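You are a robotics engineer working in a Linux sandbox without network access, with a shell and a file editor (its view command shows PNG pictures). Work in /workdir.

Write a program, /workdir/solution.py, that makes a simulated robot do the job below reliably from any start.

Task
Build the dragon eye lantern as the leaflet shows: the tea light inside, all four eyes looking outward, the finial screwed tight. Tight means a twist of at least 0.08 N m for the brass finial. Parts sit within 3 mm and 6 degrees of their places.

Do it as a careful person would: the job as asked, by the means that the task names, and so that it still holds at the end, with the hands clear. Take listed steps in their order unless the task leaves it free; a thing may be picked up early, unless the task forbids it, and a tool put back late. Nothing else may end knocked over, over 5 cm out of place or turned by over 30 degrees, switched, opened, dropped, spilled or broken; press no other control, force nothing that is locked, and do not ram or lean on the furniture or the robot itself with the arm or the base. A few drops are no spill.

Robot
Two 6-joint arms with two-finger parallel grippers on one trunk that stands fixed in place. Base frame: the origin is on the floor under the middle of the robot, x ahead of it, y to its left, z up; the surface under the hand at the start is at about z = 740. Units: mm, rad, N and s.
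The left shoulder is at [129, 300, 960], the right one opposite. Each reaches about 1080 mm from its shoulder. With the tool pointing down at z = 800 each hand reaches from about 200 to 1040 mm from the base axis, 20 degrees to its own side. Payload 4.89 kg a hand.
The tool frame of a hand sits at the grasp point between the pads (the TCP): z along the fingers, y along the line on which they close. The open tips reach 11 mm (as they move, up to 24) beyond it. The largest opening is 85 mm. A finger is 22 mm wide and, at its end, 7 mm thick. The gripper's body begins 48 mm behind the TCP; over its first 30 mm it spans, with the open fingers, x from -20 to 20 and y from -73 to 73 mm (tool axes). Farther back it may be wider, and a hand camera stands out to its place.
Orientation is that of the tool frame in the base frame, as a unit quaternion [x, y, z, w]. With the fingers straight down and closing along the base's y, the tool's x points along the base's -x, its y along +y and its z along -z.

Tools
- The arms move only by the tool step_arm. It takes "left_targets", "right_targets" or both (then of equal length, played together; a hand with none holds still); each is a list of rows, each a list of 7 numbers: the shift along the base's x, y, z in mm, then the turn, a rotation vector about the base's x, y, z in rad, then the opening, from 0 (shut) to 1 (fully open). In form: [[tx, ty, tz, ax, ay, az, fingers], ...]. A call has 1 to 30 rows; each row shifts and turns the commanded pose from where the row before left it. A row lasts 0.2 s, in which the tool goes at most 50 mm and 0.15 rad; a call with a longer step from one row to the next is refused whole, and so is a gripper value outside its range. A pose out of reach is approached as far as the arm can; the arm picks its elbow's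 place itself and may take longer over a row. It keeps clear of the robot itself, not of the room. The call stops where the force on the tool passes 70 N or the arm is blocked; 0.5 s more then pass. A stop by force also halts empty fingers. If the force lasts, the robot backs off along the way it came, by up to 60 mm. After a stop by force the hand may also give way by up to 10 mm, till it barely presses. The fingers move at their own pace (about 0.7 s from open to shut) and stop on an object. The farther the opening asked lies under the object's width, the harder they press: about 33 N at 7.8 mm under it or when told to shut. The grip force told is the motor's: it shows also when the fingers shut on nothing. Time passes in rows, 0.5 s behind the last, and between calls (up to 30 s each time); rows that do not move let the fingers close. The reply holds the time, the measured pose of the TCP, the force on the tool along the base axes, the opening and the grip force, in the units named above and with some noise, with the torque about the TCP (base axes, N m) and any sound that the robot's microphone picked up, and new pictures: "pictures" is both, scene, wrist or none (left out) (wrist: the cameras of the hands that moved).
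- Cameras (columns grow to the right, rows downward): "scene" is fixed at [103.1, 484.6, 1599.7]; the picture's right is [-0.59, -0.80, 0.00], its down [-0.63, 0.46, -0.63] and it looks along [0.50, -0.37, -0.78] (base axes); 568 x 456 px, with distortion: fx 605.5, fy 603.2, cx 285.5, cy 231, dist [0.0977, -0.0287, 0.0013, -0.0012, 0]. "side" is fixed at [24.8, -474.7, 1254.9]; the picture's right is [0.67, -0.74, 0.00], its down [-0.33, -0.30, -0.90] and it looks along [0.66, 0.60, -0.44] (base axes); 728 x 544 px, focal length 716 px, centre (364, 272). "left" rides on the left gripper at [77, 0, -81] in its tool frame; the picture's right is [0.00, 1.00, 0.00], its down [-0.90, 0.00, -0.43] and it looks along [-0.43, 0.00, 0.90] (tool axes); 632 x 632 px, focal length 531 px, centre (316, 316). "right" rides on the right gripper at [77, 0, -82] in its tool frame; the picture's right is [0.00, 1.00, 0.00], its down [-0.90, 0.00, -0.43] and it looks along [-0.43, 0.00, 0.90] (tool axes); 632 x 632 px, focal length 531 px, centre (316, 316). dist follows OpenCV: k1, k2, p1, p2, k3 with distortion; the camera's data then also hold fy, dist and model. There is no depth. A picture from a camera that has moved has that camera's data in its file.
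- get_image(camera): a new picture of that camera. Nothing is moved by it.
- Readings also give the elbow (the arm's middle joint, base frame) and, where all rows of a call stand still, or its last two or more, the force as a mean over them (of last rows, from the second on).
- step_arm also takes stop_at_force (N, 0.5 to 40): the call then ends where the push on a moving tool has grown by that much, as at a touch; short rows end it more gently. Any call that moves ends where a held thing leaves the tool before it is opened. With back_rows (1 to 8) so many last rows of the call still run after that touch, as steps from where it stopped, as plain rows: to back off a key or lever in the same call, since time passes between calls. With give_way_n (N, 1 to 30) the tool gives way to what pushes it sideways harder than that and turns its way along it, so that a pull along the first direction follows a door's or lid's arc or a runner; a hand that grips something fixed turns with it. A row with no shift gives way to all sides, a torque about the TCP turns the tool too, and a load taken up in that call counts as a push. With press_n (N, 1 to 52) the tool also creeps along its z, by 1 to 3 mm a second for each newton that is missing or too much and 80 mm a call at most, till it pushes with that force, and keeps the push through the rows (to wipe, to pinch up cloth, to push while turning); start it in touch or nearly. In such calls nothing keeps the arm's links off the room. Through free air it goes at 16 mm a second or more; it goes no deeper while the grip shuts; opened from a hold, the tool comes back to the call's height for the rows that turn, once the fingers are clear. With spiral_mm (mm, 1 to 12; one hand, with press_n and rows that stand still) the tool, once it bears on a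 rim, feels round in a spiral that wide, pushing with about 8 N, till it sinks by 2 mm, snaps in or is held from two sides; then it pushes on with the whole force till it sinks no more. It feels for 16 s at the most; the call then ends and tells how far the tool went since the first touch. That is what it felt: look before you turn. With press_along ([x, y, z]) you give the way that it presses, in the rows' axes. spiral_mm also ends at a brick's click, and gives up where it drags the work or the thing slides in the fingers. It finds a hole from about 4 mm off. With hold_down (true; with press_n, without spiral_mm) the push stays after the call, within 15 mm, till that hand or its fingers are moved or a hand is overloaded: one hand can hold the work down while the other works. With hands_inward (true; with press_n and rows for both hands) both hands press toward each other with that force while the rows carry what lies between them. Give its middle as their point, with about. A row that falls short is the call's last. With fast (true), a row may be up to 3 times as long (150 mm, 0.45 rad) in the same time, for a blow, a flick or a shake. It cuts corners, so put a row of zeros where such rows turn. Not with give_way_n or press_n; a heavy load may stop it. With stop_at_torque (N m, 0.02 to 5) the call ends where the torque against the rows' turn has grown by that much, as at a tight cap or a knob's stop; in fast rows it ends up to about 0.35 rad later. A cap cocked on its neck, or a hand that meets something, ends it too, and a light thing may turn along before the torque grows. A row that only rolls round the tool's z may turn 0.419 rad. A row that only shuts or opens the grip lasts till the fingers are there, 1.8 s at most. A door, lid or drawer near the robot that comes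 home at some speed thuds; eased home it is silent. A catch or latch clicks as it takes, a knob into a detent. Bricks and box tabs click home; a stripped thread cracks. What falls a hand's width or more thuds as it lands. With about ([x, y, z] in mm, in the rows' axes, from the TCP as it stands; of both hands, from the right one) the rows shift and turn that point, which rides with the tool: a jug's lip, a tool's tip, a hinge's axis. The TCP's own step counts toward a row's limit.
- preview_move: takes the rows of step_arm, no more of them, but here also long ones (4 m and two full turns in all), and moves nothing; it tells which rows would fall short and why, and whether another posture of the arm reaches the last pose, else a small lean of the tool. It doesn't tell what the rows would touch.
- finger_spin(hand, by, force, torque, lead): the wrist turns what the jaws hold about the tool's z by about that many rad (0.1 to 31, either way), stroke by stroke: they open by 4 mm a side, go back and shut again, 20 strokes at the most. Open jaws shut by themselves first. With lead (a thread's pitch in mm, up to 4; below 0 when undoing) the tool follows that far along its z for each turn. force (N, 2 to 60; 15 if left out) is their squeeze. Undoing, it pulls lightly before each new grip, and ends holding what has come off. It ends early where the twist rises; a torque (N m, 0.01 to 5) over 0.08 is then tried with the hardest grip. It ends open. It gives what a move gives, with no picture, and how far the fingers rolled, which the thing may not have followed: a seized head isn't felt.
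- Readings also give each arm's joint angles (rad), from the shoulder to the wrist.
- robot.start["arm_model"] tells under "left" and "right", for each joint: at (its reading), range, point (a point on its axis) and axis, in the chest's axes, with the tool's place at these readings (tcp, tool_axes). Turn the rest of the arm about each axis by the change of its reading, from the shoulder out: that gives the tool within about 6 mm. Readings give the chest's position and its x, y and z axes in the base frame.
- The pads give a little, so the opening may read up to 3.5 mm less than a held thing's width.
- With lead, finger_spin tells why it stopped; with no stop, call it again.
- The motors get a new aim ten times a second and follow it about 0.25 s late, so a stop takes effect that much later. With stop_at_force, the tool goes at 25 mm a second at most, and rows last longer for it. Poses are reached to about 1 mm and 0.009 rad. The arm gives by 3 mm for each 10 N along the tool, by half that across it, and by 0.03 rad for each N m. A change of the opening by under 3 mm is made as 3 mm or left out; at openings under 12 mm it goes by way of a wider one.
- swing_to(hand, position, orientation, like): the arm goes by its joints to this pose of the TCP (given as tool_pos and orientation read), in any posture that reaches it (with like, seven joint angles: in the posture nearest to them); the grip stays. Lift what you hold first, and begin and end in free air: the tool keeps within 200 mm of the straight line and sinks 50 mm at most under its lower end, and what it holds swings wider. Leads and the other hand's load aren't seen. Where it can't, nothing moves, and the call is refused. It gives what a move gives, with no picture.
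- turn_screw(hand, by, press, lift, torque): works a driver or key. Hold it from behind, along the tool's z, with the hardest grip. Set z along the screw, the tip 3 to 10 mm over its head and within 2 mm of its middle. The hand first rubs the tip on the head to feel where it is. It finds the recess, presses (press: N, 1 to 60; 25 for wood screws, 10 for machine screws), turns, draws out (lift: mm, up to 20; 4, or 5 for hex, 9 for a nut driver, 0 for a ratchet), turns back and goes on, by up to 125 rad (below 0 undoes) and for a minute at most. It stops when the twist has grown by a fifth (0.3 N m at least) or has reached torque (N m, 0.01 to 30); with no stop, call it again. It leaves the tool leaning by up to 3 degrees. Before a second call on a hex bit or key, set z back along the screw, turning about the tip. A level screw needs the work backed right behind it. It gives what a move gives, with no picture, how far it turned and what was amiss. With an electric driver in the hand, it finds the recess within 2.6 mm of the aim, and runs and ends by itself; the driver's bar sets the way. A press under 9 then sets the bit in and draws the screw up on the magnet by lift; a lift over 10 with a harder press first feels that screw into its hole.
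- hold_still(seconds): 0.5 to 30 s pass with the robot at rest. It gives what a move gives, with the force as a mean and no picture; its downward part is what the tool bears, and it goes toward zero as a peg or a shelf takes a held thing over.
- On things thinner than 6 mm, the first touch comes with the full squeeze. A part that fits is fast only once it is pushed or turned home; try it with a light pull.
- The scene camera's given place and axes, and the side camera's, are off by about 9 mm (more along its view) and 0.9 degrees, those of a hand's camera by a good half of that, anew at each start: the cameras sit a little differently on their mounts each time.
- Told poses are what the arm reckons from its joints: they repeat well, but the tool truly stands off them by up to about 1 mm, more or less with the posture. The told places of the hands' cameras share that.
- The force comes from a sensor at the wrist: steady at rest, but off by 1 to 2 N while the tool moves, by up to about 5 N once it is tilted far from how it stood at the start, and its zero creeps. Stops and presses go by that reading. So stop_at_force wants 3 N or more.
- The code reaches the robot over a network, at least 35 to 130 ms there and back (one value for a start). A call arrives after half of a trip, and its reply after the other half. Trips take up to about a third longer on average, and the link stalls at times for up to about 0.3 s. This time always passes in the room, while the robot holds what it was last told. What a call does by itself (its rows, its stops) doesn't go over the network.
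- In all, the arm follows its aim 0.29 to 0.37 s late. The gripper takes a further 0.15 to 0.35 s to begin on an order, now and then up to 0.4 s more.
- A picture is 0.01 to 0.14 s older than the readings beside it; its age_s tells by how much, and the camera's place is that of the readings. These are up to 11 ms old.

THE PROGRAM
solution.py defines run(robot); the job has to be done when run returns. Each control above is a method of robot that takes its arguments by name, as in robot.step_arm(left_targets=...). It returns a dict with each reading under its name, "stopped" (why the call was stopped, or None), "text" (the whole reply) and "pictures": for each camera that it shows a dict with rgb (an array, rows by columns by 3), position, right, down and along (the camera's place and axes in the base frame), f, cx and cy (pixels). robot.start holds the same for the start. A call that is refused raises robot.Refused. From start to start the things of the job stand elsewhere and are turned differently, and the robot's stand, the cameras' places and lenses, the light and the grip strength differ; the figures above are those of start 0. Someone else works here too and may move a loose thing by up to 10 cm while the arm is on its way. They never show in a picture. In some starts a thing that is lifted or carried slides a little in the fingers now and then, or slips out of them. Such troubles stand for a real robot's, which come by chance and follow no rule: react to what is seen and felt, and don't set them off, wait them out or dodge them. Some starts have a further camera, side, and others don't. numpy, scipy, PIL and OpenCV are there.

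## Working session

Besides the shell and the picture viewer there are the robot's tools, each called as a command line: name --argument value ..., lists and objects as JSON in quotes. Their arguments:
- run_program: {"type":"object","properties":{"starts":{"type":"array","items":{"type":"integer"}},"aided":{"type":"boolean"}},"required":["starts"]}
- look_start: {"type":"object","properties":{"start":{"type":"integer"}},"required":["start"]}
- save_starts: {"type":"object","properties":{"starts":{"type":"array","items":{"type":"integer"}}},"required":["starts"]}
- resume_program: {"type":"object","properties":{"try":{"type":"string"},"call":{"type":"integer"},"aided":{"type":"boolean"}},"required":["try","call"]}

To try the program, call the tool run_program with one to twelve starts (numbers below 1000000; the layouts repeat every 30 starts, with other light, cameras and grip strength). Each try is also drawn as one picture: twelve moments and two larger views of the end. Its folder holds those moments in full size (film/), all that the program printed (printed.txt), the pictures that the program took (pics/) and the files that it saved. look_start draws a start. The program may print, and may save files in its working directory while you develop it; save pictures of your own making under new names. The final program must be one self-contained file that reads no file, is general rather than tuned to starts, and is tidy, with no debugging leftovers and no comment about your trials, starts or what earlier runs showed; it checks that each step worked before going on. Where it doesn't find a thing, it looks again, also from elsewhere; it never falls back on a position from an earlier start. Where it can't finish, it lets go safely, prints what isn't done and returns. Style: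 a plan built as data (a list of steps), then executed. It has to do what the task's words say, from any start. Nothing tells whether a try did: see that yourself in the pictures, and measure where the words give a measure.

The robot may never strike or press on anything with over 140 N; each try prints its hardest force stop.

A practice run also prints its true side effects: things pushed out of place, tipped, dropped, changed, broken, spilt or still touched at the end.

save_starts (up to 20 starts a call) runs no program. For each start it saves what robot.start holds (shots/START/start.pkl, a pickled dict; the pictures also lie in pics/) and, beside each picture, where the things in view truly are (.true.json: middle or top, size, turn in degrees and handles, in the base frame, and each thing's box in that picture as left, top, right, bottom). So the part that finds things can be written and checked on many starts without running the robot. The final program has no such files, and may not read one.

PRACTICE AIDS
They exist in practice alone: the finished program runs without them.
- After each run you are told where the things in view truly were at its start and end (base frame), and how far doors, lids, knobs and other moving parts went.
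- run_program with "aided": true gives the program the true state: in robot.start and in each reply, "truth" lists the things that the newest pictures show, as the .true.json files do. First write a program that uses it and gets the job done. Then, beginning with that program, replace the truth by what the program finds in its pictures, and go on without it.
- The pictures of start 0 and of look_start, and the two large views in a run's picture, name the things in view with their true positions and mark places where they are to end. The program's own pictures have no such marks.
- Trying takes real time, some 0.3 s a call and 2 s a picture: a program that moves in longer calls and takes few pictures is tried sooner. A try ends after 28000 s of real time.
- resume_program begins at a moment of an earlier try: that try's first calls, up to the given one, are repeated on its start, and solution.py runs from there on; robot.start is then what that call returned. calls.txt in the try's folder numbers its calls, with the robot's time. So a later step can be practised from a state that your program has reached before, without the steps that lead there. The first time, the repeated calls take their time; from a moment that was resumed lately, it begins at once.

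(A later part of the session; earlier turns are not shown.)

```bash
cd /workdir; cat > summ.py <<'E'
import json,glob,pickle,numpy as np
for s in range(30):
    d=pickle.load(open(f'shots/{s}/start.pkl','rb'))
    th={}
    for c in d['pictures']:
        t=json.load(open(f'shots/{s}/pics/000_{c}.true.json'))['things']
    print('START',s,list(d['pictures']),d['left_tool_pos'],d['right_tool_pos'],d['chest position'],d['chest axes'][0])
    names={}
    for x in t: names.setdefault(x['name'],[]).append(x)
    for n,l in names.items():
        print('   ',n,l[0]['size'],' | '.join(f"{[int(v) for v in x['centre']]} y{x['yaw']:.0f} t{x['tilt']}" for x in l))
E
python3 summ.py | head -230
```

```text
START 0 ['scene', 'right', 'left', 'side'] [504.7, 520.7, 1074.9] [559.9, -6.6, 1086.5] [-0.0, -0.1, 959.9] [1.0, 0.0004, 0.0]
    lantern base [122.0, 122.0, 28.0] [653, 230, 754] y-180 t0
    electric tea light [38.0, 38.0, 43.0] [467, -157, 761] y-5 t0
    grooved post [16.0, 16.0, 100.0] [457, 61, 802] y-85 t0 | [505, 65, 802] y-85 t0 | [553, 70, 802] y-85 t0 | [600, 74, 802] y-85 t0
    eye pane [75.0, 11.0, 83.0] [529, 386, 793] y-87 t3 | [579, 388, 793] y-87 t3 | [629, 390, 793] y-87 t3 | [679, 393, 793] y-87 t3
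    lantern roof [114.0, 114.0, 65.0] [607, -147, 772] y51 t0
    brass finial [27.0, 27.0, 31.0] [511, 210, 755] y28 t0
    post holder [46.0, 190.0, 26.0] [529, 67, 753] y-85 t0
    pane holder [92.0, 200.0, 26.0] [610, 389, 753] y-87 t0
    leaflet [420.0, 193.0, 265.0] [858, 178, 873] y-86 t0
    spacer pillar [16.0, 16.0, 53.0] [580, -315, 776] y-90 t0
START 1 ['scene', 'right', 'left', 'side'] [462.6, 452.3, 1020.4] [556.0, -71.8, 1076.2] [0.1, -0.0, 960.0] [1.0, 0.0, 0.0]
    lantern base [122.0, 122.0, 28.0] [580, 144, 754] y-27 t0
    electric tea light [38.0, 38.0, 43.0] [509, -61, 761] y27 t0
    grooved post [16.0, 16.0, 100.0] [586, -13, 802] y-85 t0 | [633, -9, 802] y-85 t0 | [681, -5, 802] y-85 t0 | [729, 0, 802] y-85 t0
    eye pane [75.0, 11.0, 83.0] [514, 324, 793] y-87 t3 | [563, 326, 793] y-87 t3 | [613, 329, 793] y-87 t3 | [663, 331, 793] y-87 t3
    lantern roof [114.0, 114.0, 65.0] [603, -173, 772] y-95 t0
    brass finial [27.0, 27.0, 31.0] [719, 139, 755] y-41 t0
    pane holder [92.0, 200.0, 26.0] [594, 328, 753] y-87 t0
    post holder [46.0, 190.0, 26.0] [657, -7, 753] y-85 t0
    nylon bush [14.0, 14.0, 8.0] [578, -356, 761] y-90 t0
START 2 ['scene', 'right', 'left', 'side'] [512.5, 394.9, 995.6] [560.3, -12.3, 1044.9] [0.1, 0.1, 960.0] [1.0, 0.0, 0.0]
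    lantern base [122.0, 122.0, 28.0] [643, 141, 754] y105 t0
    electric tea light [38.0, 38.0, 43.0] [463, 102, 761] y-141 t0
    grooved post [16.0, 16.0, 100.0] [471, 5, 802] y-88 t0 | [519, 6, 802] y-88 t0 | [567, 8, 802] y-88 t0 | [615, 10, 802] y-88 t0
    eye pane [75.0, 11.0, 83.0] [465, 335, 793] y-97 t3 | [514, 329, 793] y-97 t3 | [564, 323, 793] y-97 t3 | [613, 316, 793] y-97 t3
    lantern roof [114.0, 114.0, 65.0] [550, -172, 772] y-84 t0
    brass finial [27.0, 27.0, 31.0] [749, 293, 755] y67 t0
    pane holder [92.0, 200.0, 26.0] [545, 325, 753] y-97 t0
    post holder [46.0, 190.0, 26.0] [543, 7, 753] y-88 t0
    leaflet [420.0, 193.0, 265.0] [936, 34, 873] y-81 t0
    spacer pillar [16.0, 16.0, 53.0] [580, -365, 776] y-90 t0
START 3 ['scene', 'right', 'left', 'side'] [440.7, 473.4, 1005.4] [559.7, 25.3, 1077.0] [0.2, 0.2, 960.1] [1.0, 0.0004, 0.0]
    lantern base [122.0, 122.0, 28.0] [595, 206, 754] y68 t0
    electric tea light [38.0, 38.0, 43.0] [774, 55, 761] y93 t0
    grooved post [16.0, 16.0, 100.0] [548, 10, 802] y-86 t0 | [596, 13, 802] y-86 t0 | [644, 16, 802] y-86 t0 | [692, 19, 802] y-86 t0
    eye pane [75.0, 11.0, 83.0] [541, 363, 793] y-93 t3 | [591, 360, 793] y-93 t3 | [641, 357, 793] y-93 t3 | [691, 355, 793] y-93 t3
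    lantern roof [114.0, 114.0, 65.0] [609, -147, 772] y-155 t0
    brass finial [27.0, 27.0, 31.0] [684, 476, 755] y95 t0
    post holder [46.0, 190.0, 26.0] [620, 14, 753] y-86 t0
    pane holder [92.0, 200.0, 26.0] [621, 359, 753] y-93 t0
START 4 ['scene', 'right', 'left', 'side'] [494.3, 516.0, 1031.8] [603.4, -59.5, 1028.7] [0.1, 0.1, 960.0] [1.0, 0.0, 0.0]
    lantern base [122.0, 122.0, 28.0] [545, 150, 754] y172 t0
    electric tea light [38.0, 38.0, 43.0] [525, -131, 761] y26 t0
    grooved post [16.0, 16.0, 100.0] [465, 3, 802] y-82 t0 | [513, 10, 802] y-82 t0 | [560, 17, 802] y-82 t0 | [608, 24, 802] y-82 t0
    eye pane [75.0, 11.0, 83.0] [442, 315, 793] y-87 t3 | [492, 318, 793] y-87 t3 | [542, 321, 793] y-87 t3 | [591, 324, 793] y-87 t3
    lantern roof [114.0, 114.0, 65.0] [660, -142, 772] y-36 t0
    brass finial [27.0, 27.0, 31.0] [480, 469, 755] y-161 t0
    post holder [46.0, 190.0, 26.0] [536, 13, 753] y-82 t0
    pane holder [92.0, 200.0, 26.0] [522, 320, 753] y-87 t0
    spacer pillar [16.0, 16.0, 53.0] [530, -315, 776] y-90 t0
    puppet eyeball [40.0, 63.0, 34.0] [607, -330, 767] y-90 t0
START 5 ['scene', 'right', 'left', 'side'] [512.4, 515.0, 991.3] [560.9, -9.5, 1074.1] [-0.0, -0.2, 960.0] [1.0, 0.0, 0.0]
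    lantern base [122.0, 122.0, 28.0] [532, 196, 754] y-173 t0
    electric tea light [38.0, 38.0, 43.0] [681, 69, 761] y97 t0
    grooved post [16.0, 16.0, 100.0] [461, 5, 802] y-79 t0 | [508, 14, 802] y-79 t0 | [555, 23, 802] y-79 t0 | [602, 32, 802] y-79 t0
    eye pane [75.0, 11.0, 83.0] [495, 437, 793] y-114 t3 | [540, 417, 793] y-114 t3 | [586, 396, 793] y-114 t3 | [632, 376, 793] y-114 t3
    lantern roof [114.0, 114.0, 65.0] [649, -165, 772] y68 t0
    brass finial [27.0, 27.0, 31.0] [429, 199, 755] y0 t0
    pane holder [92.0, 200.0, 26.0] [568, 404, 753] y-114 t0
    post holder [46.0, 190.0, 26.0] [531, 19, 753] y-79 t0
    spacer pillar [16.0, 16.0, 53.0] [530, -315, 776] y-90 t0
    leaflet [420.0, 193.0, 265.0] [877, 149, 873] y-85 t0
START 6 ['scene', 'right', 'left', 'side'] [520.8, 436.2, 1087.7] [616.1, -72.2, 1021.2] [0.1, 0.2, 960.0] [1.0, 0.0, 0.0]
    lantern base [122.0, 122.0, 28.0] [554, 111, 754] y159 t0
    electric tea light [38.0, 38.0, 43.0] [482, -194, 761] y-114 t0
    grooved post [16.0, 16.0, 100.0] [511, -45, 802] y-85 t0 | [559, -41, 802] y-85 t0 | [607, -36, 802] y-85 t0 | [655, -32, 802] y-85 t0
    eye pane [75.0, 11.0, 83.0] [500, 279, 793] y-67 t3 | [546, 299, 793] y-67 t3 | [591, 319, 793] y-67 t3 | [637, 339, 793] y-67 t3
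    lantern roof [114.0, 114.0, 65.0] [621, -169, 772] y176 t0
    brass finial [27.0, 27.0, 31.0] [498, 436, 755] y103 t0
    post holder [46.0, 190.0, 26.0] [583, -38, 753] y-85 t0
    leaflet [420.0, 193.0, 265.0] [826, 90, 873] y-95 t0
    pane holder [92.0, 200.0, 26.0] [574, 311, 753] y-67 t0
    spacer pillar [16.0, 16.0, 53.0] [580, -365, 776] y-90 t0
START 7 ['scene', 'right', 'left', 'side'] [503.5, 406.4, 982.6] [552.7, -90.9, 1088.0] [0.2, -0.2, 960.0] [1.0, 0.0004, 0.0]
    lantern base [122.0, 122.0, 28.0] [650, 119, 754] y-122 t0
    electric tea light [38.0, 38.0, 43.0] [698, -86, 761] y126 t0
    grooved post [16.0, 16.0, 100.0] [481, -31, 802] y-95 t0 | [529, -35, 802] y-95 t0 | [576, -39, 802] y-95 t0 | [624, -43, 802] y-95 t0
    eye pane [75.0, 11.0, 83.0] [556, 321, 793] y-78 t3 | [605, 331, 793] y-78 t3 | [654, 342, 793] y-78 t3 | [703, 352, 793] y-78 t3
    lantern roof [114.0, 114.0, 65.0] [638, -234, 772] y-152 t0
    brass finial [27.0, 27.0, 31.0] [504, 157, 755] y-80 t0
    pane holder [92.0, 200.0, 26.0] [635, 338, 753] y-78 t0
    post holder [46.0, 190.0, 26.0] [552, -37, 753] y-95 t0
    spacer pillar [16.0, 16.0, 53.0] [530, -365, 776] y-90 t0
    nylon bush [14.0, 14.0, 8.0] [478, -356, 761] y-90 t0
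START 8 ['scene', 'right', 'left', 'side'] [558.6, 420.0, 1029.8] [641.6, -80.9, 1004.7] [-0.1, 0.0, 960.0] [1.0, 0.0, 0.0]
    lantern base [122.0, 122.0, 28.0] [680, 147, 754] y-73 t0
    electric tea light [38.0, 38.0, 43.0] [518, 54, 761] y-107 t0
    grooved post [16.0, 16.0, 100.0] [589, 25, 802] y-89 t0 | [637, 25, 802] y-89 t0 | [685, 25, 802] y-89 t0 | [733, 26, 802] y-89 t0
    eye pane [75.0, 11.0, 83.0] [502, 393, 793] y-90 t3 | [552, 394, 793] y-90 t3 | [602, 394, 793] y-90 t3 | [652, 394, 793] y-90 t3
    lantern roof [114.0, 114.0, 65.0] [667, -139, 772] y180 t0
    brass finial [27.0, 27.0, 31.0] [816, 274, 755] y110 t0
    post holder [46.0, 190.0, 26.0] [661, 25, 753] y-89 t0
    pane holder [92.0, 200.0, 26.0] [583, 394, 753] y-90 t0
    spacer pillar [16.0, 16.0, 53.0] [630, -315, 776] y-90 t0
    nylon bush [14.0, 14.0, 8.0] [578, -306, 761] y-90 t0
START 9 ['scene', 'right', 'left', 'side'] [443.9, 486.9, 1038.1] [560.0, -27.5, 1027.6] [-0.0, -0.1, 960.0] [1.0, 0.0, 0.0]
    lantern base [122.0, 122.0, 28.0] [481, 170, 754] y-66 t0
    electric tea light [38.0, 38.0, 43.0] [452, 0, 761] y-98 t0
    grooved post [16.0, 16.0, 100.0] [528, 18, 802] y-91 t0 | [576, 18, 802] y-91 t0 | [624, 17, 802] y-91 t0 | [672, 17, 802] y-91 t0
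    eye pane [75.0, 11.0, 83.0] [503, 422, 793] y-110 t3 | [550, 404, 793] y-110 t3 | [596, 387, 793] y-110 t3 | [643, 369, 793] y-110 t3
    lantern roof [114.0, 114.0, 65.0] [708, -144, 772] y-33 t0
    brass finial [27.0, 27.0, 31.0] [638, 255, 755] y-45 t0
    post holder [46.0, 190.0, 26.0] [600, 18, 753] y-91 t0
    pane holder [92.0, 200.0, 26.0] [578, 394, 753] y-110 t0
    spacer pillar [16.0, 16.0, 53.0] [530, -315, 776] y-90 t0
    nylon bush [14.0, 14.0, 8.0] [478, -306, 761] y-90 t0
START 10 ['scene', 'right', 'left', 'side'] [392.7, 470.0, 993.2] [560.1, -10.0, 1091.6] [0.1, 0.1, 960.0] [1.0, 0.0004, 0.0]
    lantern base [122.0, 122.0, 28.0] [613, 219, 754] y-54 t0
    electric tea light [38.0, 38.0, 43.0] [441, 83, 761] y-114 t0
    grooved post [16.0, 16.0, 100.0] [508, 86, 802] y-93 t0 | [555, 84, 802] y-93 t0 | [603, 82, 802] y-93 t0 | [651, 79, 802] y-93 t0
    eye pane [75.0, 11.0, 83.0] [422, 400, 793] y-82 t3 | [471, 407, 793] y-82 t3 | [521, 414, 793] y-82 t3 | [570, 421, 793] y-82 t3
    lantern roof [114.0, 114.0, 65.0] [588, -46, 772] y28 t0
    brass finial [27.0, 27.0, 31.0] [460, 505, 755] y-91 t0
    pane holder [92.0, 200.0, 26.0] [502, 411, 753] y-82 t0
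    post holder [46.0, 190.0, 26.0] [579, 83, 753] y-93 t0
    leaflet [420.0, 193.0, 265.0] [842, 116, 873] y-81 t0
    spacer pillar [16.0, 16.0, 53.0] [530, -265, 776] y-90 t0
START 11 ['scene', 'right', 'left', 'side'] [393.1, 513.6, 1070.0] [559.3, -38.8, 1049.8] [-0.0, -0.0, 960.0] [1.0, 0.0, 0.0]
    lantern base [122.0, 122.0, 28.0] [648, 247, 754] y131 t0
    electric tea light [38.0, 38.0, 43.0] [518, -122, 761] y-38 t0
    grooved post [16.0, 16.0, 100.0] [581, 53, 802] y-104 t0 | [627, 42, 802] y-104 t0 | [674, 30, 802] y-104 t0 | [721, 19, 802] y-104 t0
    eye pane [75.0, 11.0, 83.0] [481, 428, 793] y-85 t3 | [531, 432, 793] y-85 t3 | [581, 436, 793] y-85 t3 | [631, 440, 793] y-85 t3
    lantern roof [114.0, 114.0, 65.0] [629, -102, 772] y-80 t0
    brass finial [27.0, 27.0, 31.0] [801, 197, 755] y-110 t0
    post holder [46.0, 190.0, 26.0] [651, 36, 753] y-104 t0
    spacer pillar [16.0, 16.0, 53.0] [630, -265, 776] y-90 t0
    nylon bush [14.0, 14.0, 8.0] [578, -256, 761] y-90 t0
    pane holder [92.0, 200.0, 26.0] [561, 434, 753] y-85 t0
START 12 ['scene', 'right', 'left', 'side'] [451.6, 332.2, 1064.3] [559.5, -31.9, 1089.6] [-0.0, -0.1, 960.1] [1.0, 0.0004, 0.0]
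    lantern base [122.0, 122.0, 28.0] [677, 143, 754] y-2 t0
    electric tea light [38.0, 38.0, 43.0] [584, -55, 761] y14 t0
    grooved post [16.0, 16.0, 100.0] [667, 27, 802] y-121 t0 | [708, 2, 802] y-121 t0 | [749, -23, 802] y-121 t0 | [790, -48, 802] y-121 t0
    eye pane [75.0, 11.0, 83.0] [611, 306, 793] y-83 t3 | [661, 312, 793] y-83 t3 | [710, 318, 793] y-83 t3 | [760, 324, 793] y-83 t3
    lantern roof [114.0, 114.0, 65.0] [784, -192, 772] y161 t0
    brass finial [27.0, 27.0, 31.0] [831, 339, 755] y158 t0
    post holder [46.0, 190.0, 26.0] [729, -11, 753] y-121 t0
    pane holder [92.0, 200.0, 26.0] [691, 315, 753] y-83 t0
START 13 ['scene', 'right', 'left', 'side'] [595.8, 448.5, 1016.5] [558.4, -47.9, 1074.7] [-0.2, 0.1, 959.9] [1.0, 0.0, 0.0]
    lantern base [122.0, 122.0, 28.0] [596, 119, 754] y-84 t0
    electric tea light [38.0, 38.0, 43.0] [572, -167, 761] y74 t0
    grooved post [16.0, 16.0, 100.0] [581, -28, 802] y-94 t0 | [629, -32, 802] y-94 t0 | [677, -35, 802] y-94 t0 | [725, -39, 802] y-94 t0
    eye pane [75.0, 11.0, 83.0] [557, 354, 793] y-101 t3 | [607, 344, 793] y-101 t3 | [656, 335, 793] y-101 t3 | [705, 325, 793] y-101 t3
    lantern roof [114.0, 114.0, 65.0] [810, -167, 772] y-1 t0
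    brass finial [27.0, 27.0, 31.0] [712, 197, 755] y105 t0
    pane holder [92.0, 200.0, 26.0] [637, 338, 753] y-101 t0
    post holder [46.0, 190.0, 26.0] [653, -34, 753] y-94 t0
    leaflet [420.0, 193.0, 265.0] [879, 194, 873] y-94 t0
    nylon bush [14.0, 14.0, 8.0] [578, -356, 761] y-90 t0
START 14 ['scene', 'right', 'left', 'side'] [345.4, 440.4, 1031.8] [560.6, 2.5, 999.7] [-0.1, 0.1, 960.2] [1.0, 0.0, 0.0]
    lantern base [122.0, 122.0, 28.0] [644, 214, 754] y-177 t0
    electric tea light [38.0, 38.0, 43.0] [503, 225, 761] y38 t0
    grooved post [16.0, 16.0, 100.0] [534, 66, 802] y-96 t0 | [582, 61, 802] y-96 t0 | [630, 56, 802] y-96 t0 | [677, 51, 802] y-96 t0
    eye pane [75.0, 11.0, 83.0] [473, 397, 793] y-65 t3 | [518, 418, 793] y-65 t3 | [563, 439, 793] y-65 t3 | [608, 461, 793] y-65 t3
    lantern roof [114.0, 114.0, 65.0] [523, -109, 772] y56 t0
    brass finial [27.0, 27.0, 31.0] [461, 298, 755] y-49 t0
    post holder [46.0, 190.0, 26.0] [606, 59, 753] y-96 t0
    pane holder [92.0, 200.0, 26.0] [546, 431, 753] y-65 t0
    spacer pillar [16.0, 16.0, 53.0] [530, -265, 776] y-90 t0
    nylon bush [14.0, 14.0, 8.0] [478, -256, 761] y-90 t0
START 15 ['scene', 'right', 'left', 'side'] [467.5, 391.8, 1001.3] [556.9, -65.3, 1057.9] [0.1, 0.1, 960.0] [1.0, 0.0, 0.0]
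    lantern base [122.0, 122.0, 28.0] [577, 102, 754] y69 t0
    electric tea light [38.0, 38.0, 43.0] [469, -158, 761] y133 t0
    grooved post [16.0, 16.0, 100.0] [457, -77, 802] y-70 t0 | [502, -60, 802] y-70 t0 | [547, -43, 802] y-70 t0 | [592, -27, 802] y-70 t0
    eye pane [75.0, 11.0, 83.0] [578, 314, 793] y-79 t3 | [627, 323, 793] y-79 t3 | [676, 332, 793] y-79 t3 | [726, 342, 793] y-79 t3
    lantern roof [114.0, 114.0, 65.0] [664, -195, 772] y94 t0
    brass finial [27.0, 27.0, 31.0] [463, 248, 755] y-2 t0
    post holder [46.0, 190.0, 26.0] [525, -52, 753] y-70 t0
    pane holder [92.0, 200.0, 26.0] [657, 329, 753] y-79 t0
    spacer pillar [16.0, 16.0, 53.0] [580, -365, 776] y-90 t0
    nylon bush [14.0, 14.0, 8.0] [528, -356, 761] y-90 t0
START 16 ['scene', 'right', 'left', 'side'] [543.7, 452.0, 1047.4] [558.9, -48.7, 1002.9] [-0.0, 0.2, 960.0] [1.0, 0.0, 0.0]
    lantern base [122.0, 122.0, 28.0] [568, 141, 754] y-5 t0
    electric tea light [38.0, 38.0, 43.0] [401, 38, 761] y-49 t0
    grooved post [16.0, 16.0, 100.0] [528, -31, 802] y-69 t0 | [573, -13, 802] y-69 t0 | [618, 4, 802] y-69 t0 | [662, 22, 802] y-69 t0
    eye pane [75.0, 11.0, 83.0] [458, 380, 793] y-104 t3 | [506, 368, 793] y-104 t3 | [555, 356, 793] y-104 t3 | [603, 344, 793] y-104 t3
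    lantern roof [114.0, 114.0, 65.0] [516, -178, 772] y11 t0
    brass finial [27.0, 27.0, 31.0] [441, 116, 755] y-23 t0
    post holder [46.0, 190.0, 26.0] [595, -5, 753] y-69 t0
    pane holder [92.0, 200.0, 26.0] [536, 361, 753] y-104 t0
    spacer pillar [16.0, 16.0, 53.0] [530, -315, 776] y-90 t0
    nylon bush [14.0, 14.0, 8.0] [478, -306, 761] y-90 t0
START 17 ['scene', 'right', 'left', 'side'] [462.0, 453.0, 1049.6] [559.5, -31.7, 1034.5] [0.1, -0.1, 960.1] [1.0, 0.0, 0.0]
    lantern base [122.0, 122.0, 28.0] [652, 129, 754] y-63 t0
    electric tea light [38.0, 38.0, 43.0] [636, -108, 761] y131 t0
    grooved post [16.0, 16.0, 100.0] [513, -18, 802] y-88 t0 | [561, -17, 802] y-88 t0 | [609, -15, 802] y-88 t0 | [657, -14, 802] y-88 t0
    eye pane [75.0, 11.0, 83.0] [531, 312, 793] y-63 t3 | [575, 335, 793] y-63 t3 | [620, 358, 793] y-63 t3 | [664, 380, 793] y-63 t3
    lantern roof [114.0, 114.0, 65.0] [633, -228, 772] y-113 t0
    brass finial [27.0, 27.0, 31.0] [755, 350, 755] y86 t0
    post holder [46.0, 190.0, 26.0] [585, -16, 753] y-88 t0
    pane holder [92.0, 200.0, 26.0] [602, 349, 753] y-63 t0
    leaflet [420.0, 193.0, 265.0] [889, 82, 873] y-78 t0
    spacer pillar [16.0, 16.0, 53.0] [580, -365, 776] y-90 t0
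START 18 ['scene', 'right', 'left', 'side'] [407.0, 385.9, 1060.1] [553.8, -87.6, 1074.9] [0.1, -0.2, 959.9] [1.0, 0.0, 0.0]
    lantern base [122.0, 122.0, 28.0] [585, 152, 754] y157 t0
    electric tea light [38.0, 38.0, 43.0] [415, 147, 761] y169 t0
    grooved post [16.0, 16.0, 100.0] [423, -41, 802] y-66 t0 | [467, -22, 802] y-66 t0 | [511, -2, 802] y-66 t0 | [555, 17, 802] y-66 t0
    eye pane [75.0, 11.0, 83.0] [393, 296, 793] y-88 t3 | [443, 298, 793] y-88 t3 | [493, 300, 793] y-88 t3 | [543, 302, 793] y-88 t3
    lantern roof [114.0, 114.0, 65.0] [402, -229, 772] y-166 t0
    brass finial [27.0, 27.0, 31.0] [596, 403, 755] y-127 t0
    pane holder [92.0, 200.0, 26.0] [473, 299, 753] y-88 t0
    post holder [46.0, 190.0, 26.0] [489, -12, 753] y-66 t0
    spacer pillar [16.0, 16.0, 53.0] [480, -365, 776] y-90 t0
    leaflet [420.0, 193.0, 265.0] [823, 128, 873] y-77 t0
START 19 ['scene', 'right', 'left', 'side'] [503.1, 406.7, 1006.4] [548.8, -113.9, 1090.9] [-0.1, 0.0, 959.9] [1.0, 0.0004, 0.0]
    lantern base [122.0, 122.0, 28.0] [758, 150, 754] y63 t0
    electric tea light [38.0, 38.0, 43.0] [831, -46, 761] y58 t0
    grooved post [16.0, 16.0, 100.0] [613, 21, 802] y-105 t0 | [659, 8, 802] y-105 t0 | [705, -5, 802] y-105 t0 | [752, -17, 802] y-105 t0
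    eye pane [75.0, 11.0, 83.0] [565, 304, 793] y-69 t3 | [612, 322, 793] y-69 t3 | [658, 340, 793] y-69 t3 | [705, 358, 793] y-69 t3
    lantern roof [114.0, 114.0, 65.0] [639, -228, 772] y-168 t0
    brass finial [27.0, 27.0, 31.0] [853, 323, 755] y171 t0
    pane holder [92.0, 200.0, 26.0] [640, 333, 753] y-69 t0
    post holder [46.0, 190.0, 26.0] [682, 2, 753] y-105 t0
    nylon bush [14.0, 14.0, 8.0] [628, -356, 761] y-90 t0
    spacer pillar [16.0, 16.0, 53.0] [680, -365, 776] y-90 t0
START 20 ['scene', 'right', 'left', 'side'] [463.8, 449.6, 1021.7] [613.7, -96.8, 1030.6] [0.1, 0.1, 959.9] [1.0, 0.0, 0.0]
    lantern base [122.0, 122.0, 28.0] [718, 175, 754] y-86 t0
    electric tea light [38.0, 38.0, 43.0] [569, -194, 761] y12 t0
    grooved post [16.0, 16.0, 100.0] [503, 62, 802] y-94 t0 | [551, 59, 802] y-94 t0 | [599, 55, 802] y-94 t0 | [647, 52, 802] y-94 t0
    eye pane [75.0, 11.0, 83.0] [600, 341, 793] y-96 t3 | [649, 336, 793] y-96 t3 | [699, 331, 793] y-96 t3 | [749, 326, 793] y-96 t3
    lantern roof [114.0, 114.0, 65.0] [568, -50, 772] y-5 t0
    brass finial [27.0, 27.0, 31.0] [609, 138, 755] y-117 t0
    post holder [46.0, 190.0, 26.0] [575, 57, 753] y-94 t0
    pane holder [92.0, 200.0, 26.0] [680, 333, 753] y-96 t0
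    peg board [190.0, 200.0, 30.0] [650, -425, 755] y-90 t0
START 21 ['scene', 'right', 'left', 'side'] [538.6, 465.2, 989.2] [560.2, 11.3, 1077.9] [0.0, 0.1, 960.0] [1.0, 0.0004, 0.0]
    lantern base [122.0, 122.0, 28.0] [543, 145, 754] y179 t0
    electric tea light [38.0, 38.0, 43.0] [419, 136, 761] y-47 t0
    grooved post [16.0, 16.0, 100.0] [425, 44, 802] y-90 t0 | [473, 43, 802] y-90 t0 | [521, 43, 802] y-90 t0 | [569, 43, 802] y-90 t0
    eye pane [75.0, 11.0, 83.0] [501, 296, 793] y-68 t3 | [547, 316, 793] y-68 t3 | [593, 335, 793] y-68 t3 | [639, 354, 793] y-68 t3Exception ignored on flushing sys.stdout:
BrokenPipeError: [Errno 32] Broken pipe
```

```bash
cd /workdir; mkdir -p v; cat > mont.py <<'E'
import sys,cv2,numpy as np
def mont(ims,cols,size=None):
    if size: ims=[cv2.resize(i,size,interpolation=cv2.INTER_AREA) for i in ims]
    h=max(i.shape[0] for i in ims);w=max(i.shape[1] for i in ims)
    rows=(len(ims)+cols-1)//cols
    o=np.zeros((rows*h,cols*w,3),np.uint8)
    for k,i in enumerate(ims): o[k//cols*h:k//cols*h+i.shape[0],k%cols*w:k%cols*w+i.shape[1]]=i
    return o
if __name__=='__main__':
    out=sys.argv[1];cols=int(sys.argv[2])
    cv2.imwrite(out,mont([cv2.imread(f) for f in sys.argv[3:]],cols))
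E
python3 mont.py v/a.png 3 shots/{1,2,3,4,5,6,7,8,9}/pics/000_scene.png
python3 - <<'E'
import cv2
i=cv2.imread('/workdir/shots/0/pics/000_side.png')
cv2.imwrite('/workdir/v/b.png',cv2.resize(i[60:330,270:580],None,fx=4,fy=4,interpolation=cv2.INTER_CUBIC))
E
```

```text
(no output)
```

View /workdir/v/a.png

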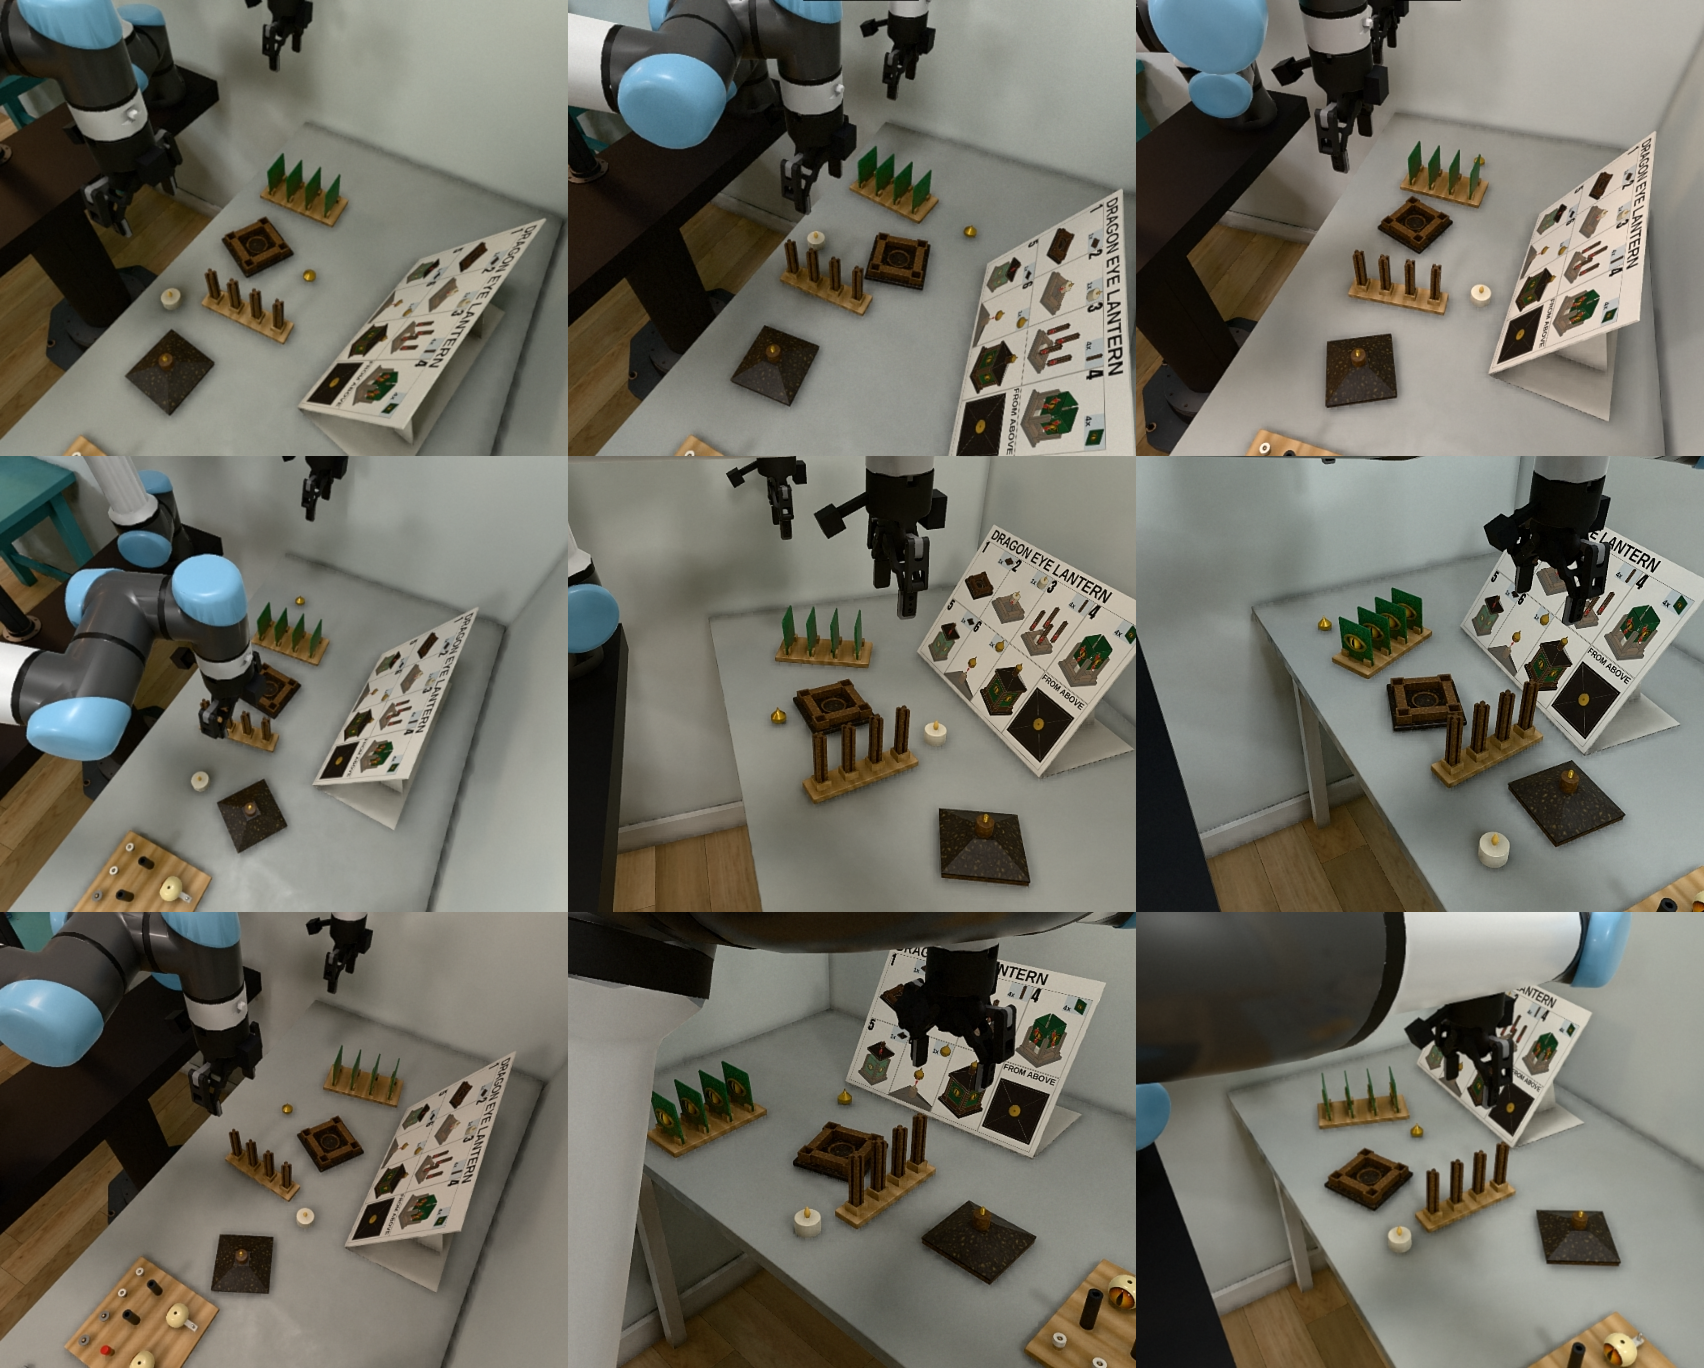

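View /workdir/v/b.png

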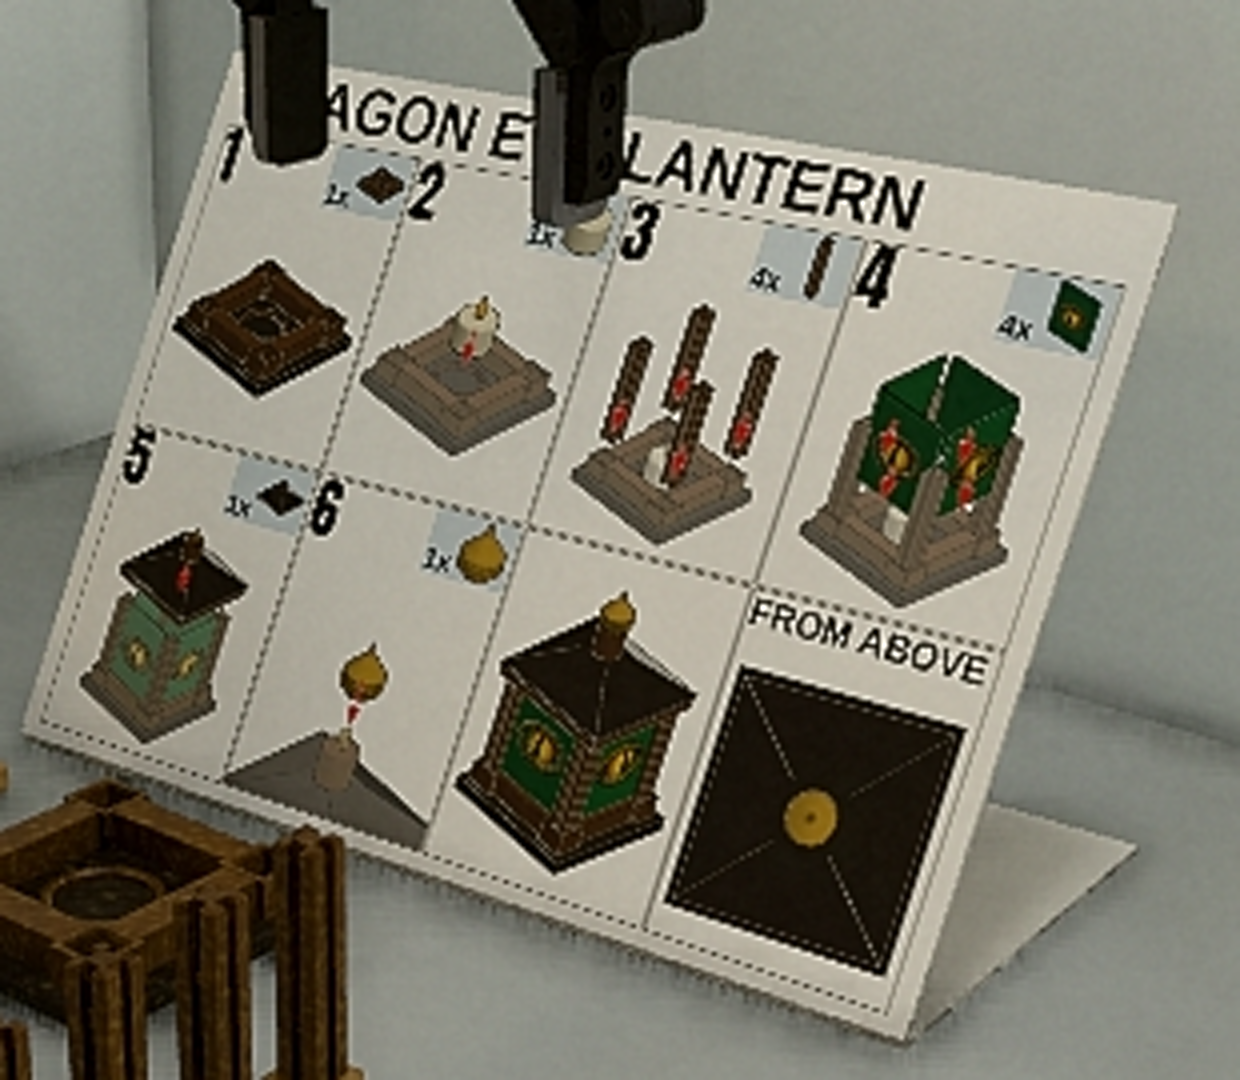

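```bash
cd /workdir; cat > summ2.py <<'E'
import json,glob,pickle,numpy as np,cv2
from mont import mont
ims=[]
R={}
for s in range(30):
    d=pickle.load(open(f'shots/{s}/start.pkl','rb'))
    t=json.load(open(f'shots/{s}/pics/000_scene.true.json'))['things']
    im=np.full((400,330,3),255,np.uint8)
    def P(x,y): return (int(165-(y-130)*0.36),int(390-(x-200)*0.4))
    for x in t:
        R.setdefault(x['name'],[]).append(x['centre']+[x['yaw']])
        a=np.radians(x['yaw']);c,sn=np.cos(a),np.sin(a)
        pts=[P(x['centre'][0]+c*u*x['size'][0]/2-sn*v*x['size'][1]/2,x['centre'][1]+sn*u*x['size'][0]/2+c*v*x['size'][1]/2) for u,v in((1,1),(1,-1),(-1,-1),(-1,1))]
        col={'lantern base':(0,0,200),'brass finial':(0,160,200),'electric tea light':(200,0,200),'lantern roof':(0,0,0),'eye pane':(0,150,0)}.get(x['name'],(150,100,50))
        cv2.polylines(im,[np.array(pts)],True,col,1)
    for h in('left','right'): cv2.circle(im,P(*d[h+'_tool_pos'][:2]),3,(255,0,0),-1)
    cv2.putText(im,str(s),(5,20),0,0.7,(0,0,0),2); cv2.rectangle(im,(0,0),(329,399),(0,0,0))
    ims.append(im[:,:])
    p=d['pictures']
    print(s,list(p),p['scene']['position'],p['scene']['rgb'].shape,p['side']['position'] if 'side' in p else None,p['left']['rgb'].shape,p['left']['f'],p['right']['f'],'dist' in p['left'],d['arm_model']['left']['point'][0])
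cv2.imwrite('v/a.png',mont([i[40:] if 0 else i for i in ims],6))
for n,l in R.items(): print(n,len(l),np.min(l,0),np.max(l,0))
E
python3 summ2.py
```

```text
0 ['scene', 'right', 'left', 'side'] [ 103.1  484.6 1599.7] (456, 568, 3) [  24.8 -474.7 1254.9] (632, 632, 3) 531.2 531.2 False [60.0, 420.0, 0.0]
1 ['scene', 'right', 'left', 'side'] [ 940.4 -324.5 1563.3] (456, 568, 3) [ 1.0000e+00 -4.8560e+02  1.1131e+03] (632, 632, 3) 531.2 531.2 False [60.0, 420.0, 0.0]
2 ['scene', 'right', 'left', 'side'] [ 851.8 -447.  1510.4] (456, 568, 3) [  72.2 -561.5 1219. ] (632, 632, 3) 531.2 531.2 False [60.0, 420.0, 0.0]
3 ['scene', 'right', 'left', 'side'] [ 807.1 -467.3 1464.6] (456, 568, 3) [ 158.4 -965.  1123.5] (632, 632, 3) 531.2 531.2 False [60.0, 420.0, 0.0]
4 ['scene', 'right', 'left', 'side'] [ 815.9 -318.  1628.5] (456, 568, 3) [ 281.6 -698.6 1190.3] (632, 632, 3) 531.2 531.2 False [60.0, 420.0, 0.0]
5 ['scene', 'right', 'left', 'side'] [ 331.6 -603.2 1370.1] (456, 568, 3) [  -71.9 -1263.2  1523.2] (632, 632, 3) 531.2 531.2 False [60.0, 420.0, 0.0]
6 ['scene', 'right', 'left', 'side'] [ 167.7 -538.4 1355. ] (456, 568, 3) [ -340.1 -1158.3  1406.5] (632, 632, 3) 531.2 531.2 False [60.0, 420.0, 0.0]
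7 ['scene', 'right', 'left', 'side'] [ 858.6 -416.4 1571.9] (456, 568, 3) [ 177.9 -668.5 1200.5] (632, 632, 3) 531.2 531.2 False [60.0, 420.0, 0.0]
8 ['scene', 'right', 'left', 'side'] [  92.1 -460.5 1346.1] (456, 568, 3) [ -130.6 -1299.2  1227.9] (632, 632, 3) 531.2 531.2 False [60.0, 420.0, 0.0]
9 ['scene', 'right', 'left', 'side'] [ 169.1 -550.8 1409.2] (456, 568, 3) [ -280.9 -1242.3  1391.2] (632, 632, 3) 531.2 531.2 False [60.0, 420.0, 0.0]
10 ['scene', 'right', 'left', 'side'] [ 868.2 -307.6 1477.9] (456, 568, 3) [ 268.7 -590.9 1157.5] (632, 632, 3) 531.2 531.2 False [60.0, 420.0, 0.0]
11 ['scene', 'right', 'left', 'side'] [ 951.7  458.2 1613.5] (456, 568, 3) [ 219.  -547.6 1210.3] (632, 632, 3) 531.2 531.2 False [60.0, 420.0, 0.0]
12 ['scene', 'right', 'left', 'side'] [ 937.2 -645.3 1364.7] (456, 568, 3) [ 152.6 -557.  1267.3] (632, 632, 3) 531.2 531.2 False [60.0, 420.0, 0.0]
13 ['scene', 'right', 'left', 'side'] [  98.  -501.5 1349. ] (456, 568, 3) [ 714.5 -752.9 1105.9] (632, 632, 3) 531.2 531.2 False [60.0, 420.0, 0.0]
14 ['scene', 'right', 'left', 'side'] [ 872.9 -320.3 1557.9] (456, 568, 3) [-108.8 -866.1 1196.3] (632, 632, 3) 531.2 531.2 False [60.0, 420.0, 0.0]
15 ['scene', 'right', 'left', 'side'] [ 887.9  445.7 1578.5] (456, 568, 3) [ 167.5 -568.2 1230.2] (632, 632, 3) 531.2 531.2 False [60.0, 420.0, 0.0]
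16 ['scene', 'right', 'left', 'side'] [ 901.3  434.5 1590.3] (456, 568, 3) [  312.1 -1013.9  1305.3] (632, 632, 3) 531.2 531.2 False [60.0, 420.0, 0.0]
17 ['scene', 'right', 'left', 'side'] [ 270.1 -874.5 1627. ] (456, 568, 3) [ 224.4 -711.9 1054.2] (632, 632, 3) 531.2 531.2 False [60.0, 420.0, 0.0]
18 ['scene', 'right', 'left', 'side'] [ 361.1 -641.2 1393.4] (456, 568, 3) [   55.9 -1429.8  1340.5] (632, 632, 3) 531.2 531.2 False [60.0, 420.0, 0.0]
19 ['scene', 'right', 'left', 'side'] [ 416.4 -865.7 1658.1] (456, 568, 3) [   18.7 -1321.   1444.1] (632, 632, 3) 531.2 531.2 False [60.0, 420.0, 0.0]
20 ['scene', 'right', 'left', 'side'] [ 992.2 -476.8 1366.8] (456, 568, 3) [ 102.3 -459.5 1232.4] (632, 632, 3) 531.2 531.2 False [60.0, 420.0, 0.0]
21 ['scene', 'right', 'left', 'side'] [ 379.1 -875.1 1509.9] (456, 568, 3) [  95.4 -554.1 1058.9] (632, 632, 3) 531.2 531.2 False [60.0, 420.0, 0.0]
22 ['scene', 'right', 'left', 'side'] [ 849.5 -364.6 1552.2] (456, 568, 3) [  65.3 -481.5 1220.3] (632, 632, 3) 531.2 531.2 False [60.0, 420.0, 0.0]
23 ['scene', 'right', 'left', 'side'] [ 797.4 -414.2 1444. ] (456, 568, 3) [ 122.2 -852.6 1200.8] (632, 632, 3) 531.2 531.2 False [60.0, 420.0, 0.0]
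24 ['scene', 'right', 'left', 'side'] [ 487.5 -810.7 1737.2] (456, 568, 3) [ 290.8  235.1 1760.2] (632, 632, 3) 531.2 531.2 False [60.0, 420.0, 0.0]
25 ['scene', 'right', 'left', 'side'] [ 242.9 -556.9 1333.4] (456, 568, 3) [ -228.8 -1142.1  1511.5] (632, 632, 3) 531.2 531.2 False [60.0, 420.0, 0.0]
26 ['scene', 'right', 'left', 'side'] [ 886.9  435.2 1626.6] (456, 568, 3) [  54.9 -574.4 1194.5] (632, 632, 3) 531.2 531.2 False [60.0, 420.0, 0.0]
27 ['scene', 'right', 'left', 'side'] [ 493.4 -566.9 1490.6] (456, 568, 3) [  70.9 -652.3 1077.7] (632, 632, 3) 531.2 531.2 False [60.0, 420.0, 0.0]
28 ['scene', 'right', 'left', 'side'] [ 810.5  480.2 1576. ] (456, 568, 3) [  69.4 -634.5 1256.2] (632, 632, 3) 531.2 531.2 False [60.0, 420.0, 0.0]
29 ['scene', 'right', 'left', 'side'] [ 779.  -419.3 1489.3] (456, 568, 3) [-190.6 -218.7 1115.2] (632, 632, 3) 531.2 531.2 False [60.0, 420.0, 0.0]
lantern base 30 [ 377.  102.  754. -180.] [758. 260. 754. 179.]
electric tea light 30 [ 401. -194.  761. -159.] [831. 225. 761. 169.]
grooved post 120 [ 344.  -96.  802. -121.] [790. 109. 802. -53.]
eye pane 120 [ 348.  279.  793. -114.] [766. 461. 793. -63.]
lantern roof 30 [ 402. -236.  772. -168.] [810. -32. 772. 180.]
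brass finial 30 [ 400.  116.  755. -174.] [853. 505. 755. 171.]
post holder 30 [ 416.  -52.  753. -121.] [729. 106. 753. -53.]
pane holder 30 [ 427.  299.  753. -114.] [698. 434. 753. -63.]
leaflet 13 [ 823.   34.  873. -103.] [936. 229. 873. -77.]
spacer pillar 22 [ 480. -365.  776.  -90.] [ 680. -265.  776.  -90.]
nylon bush 13 [ 478. -356.  761.  -90.] [ 628. -256.  761.  -90.]
puppet eyeball 1 [ 607. -330.  767.  -90.] [ 607. -330.  767.  -90.]
peg board 1 [ 650. -425.  755.  -90.] [ 650. -425.  755.  -90.]
```

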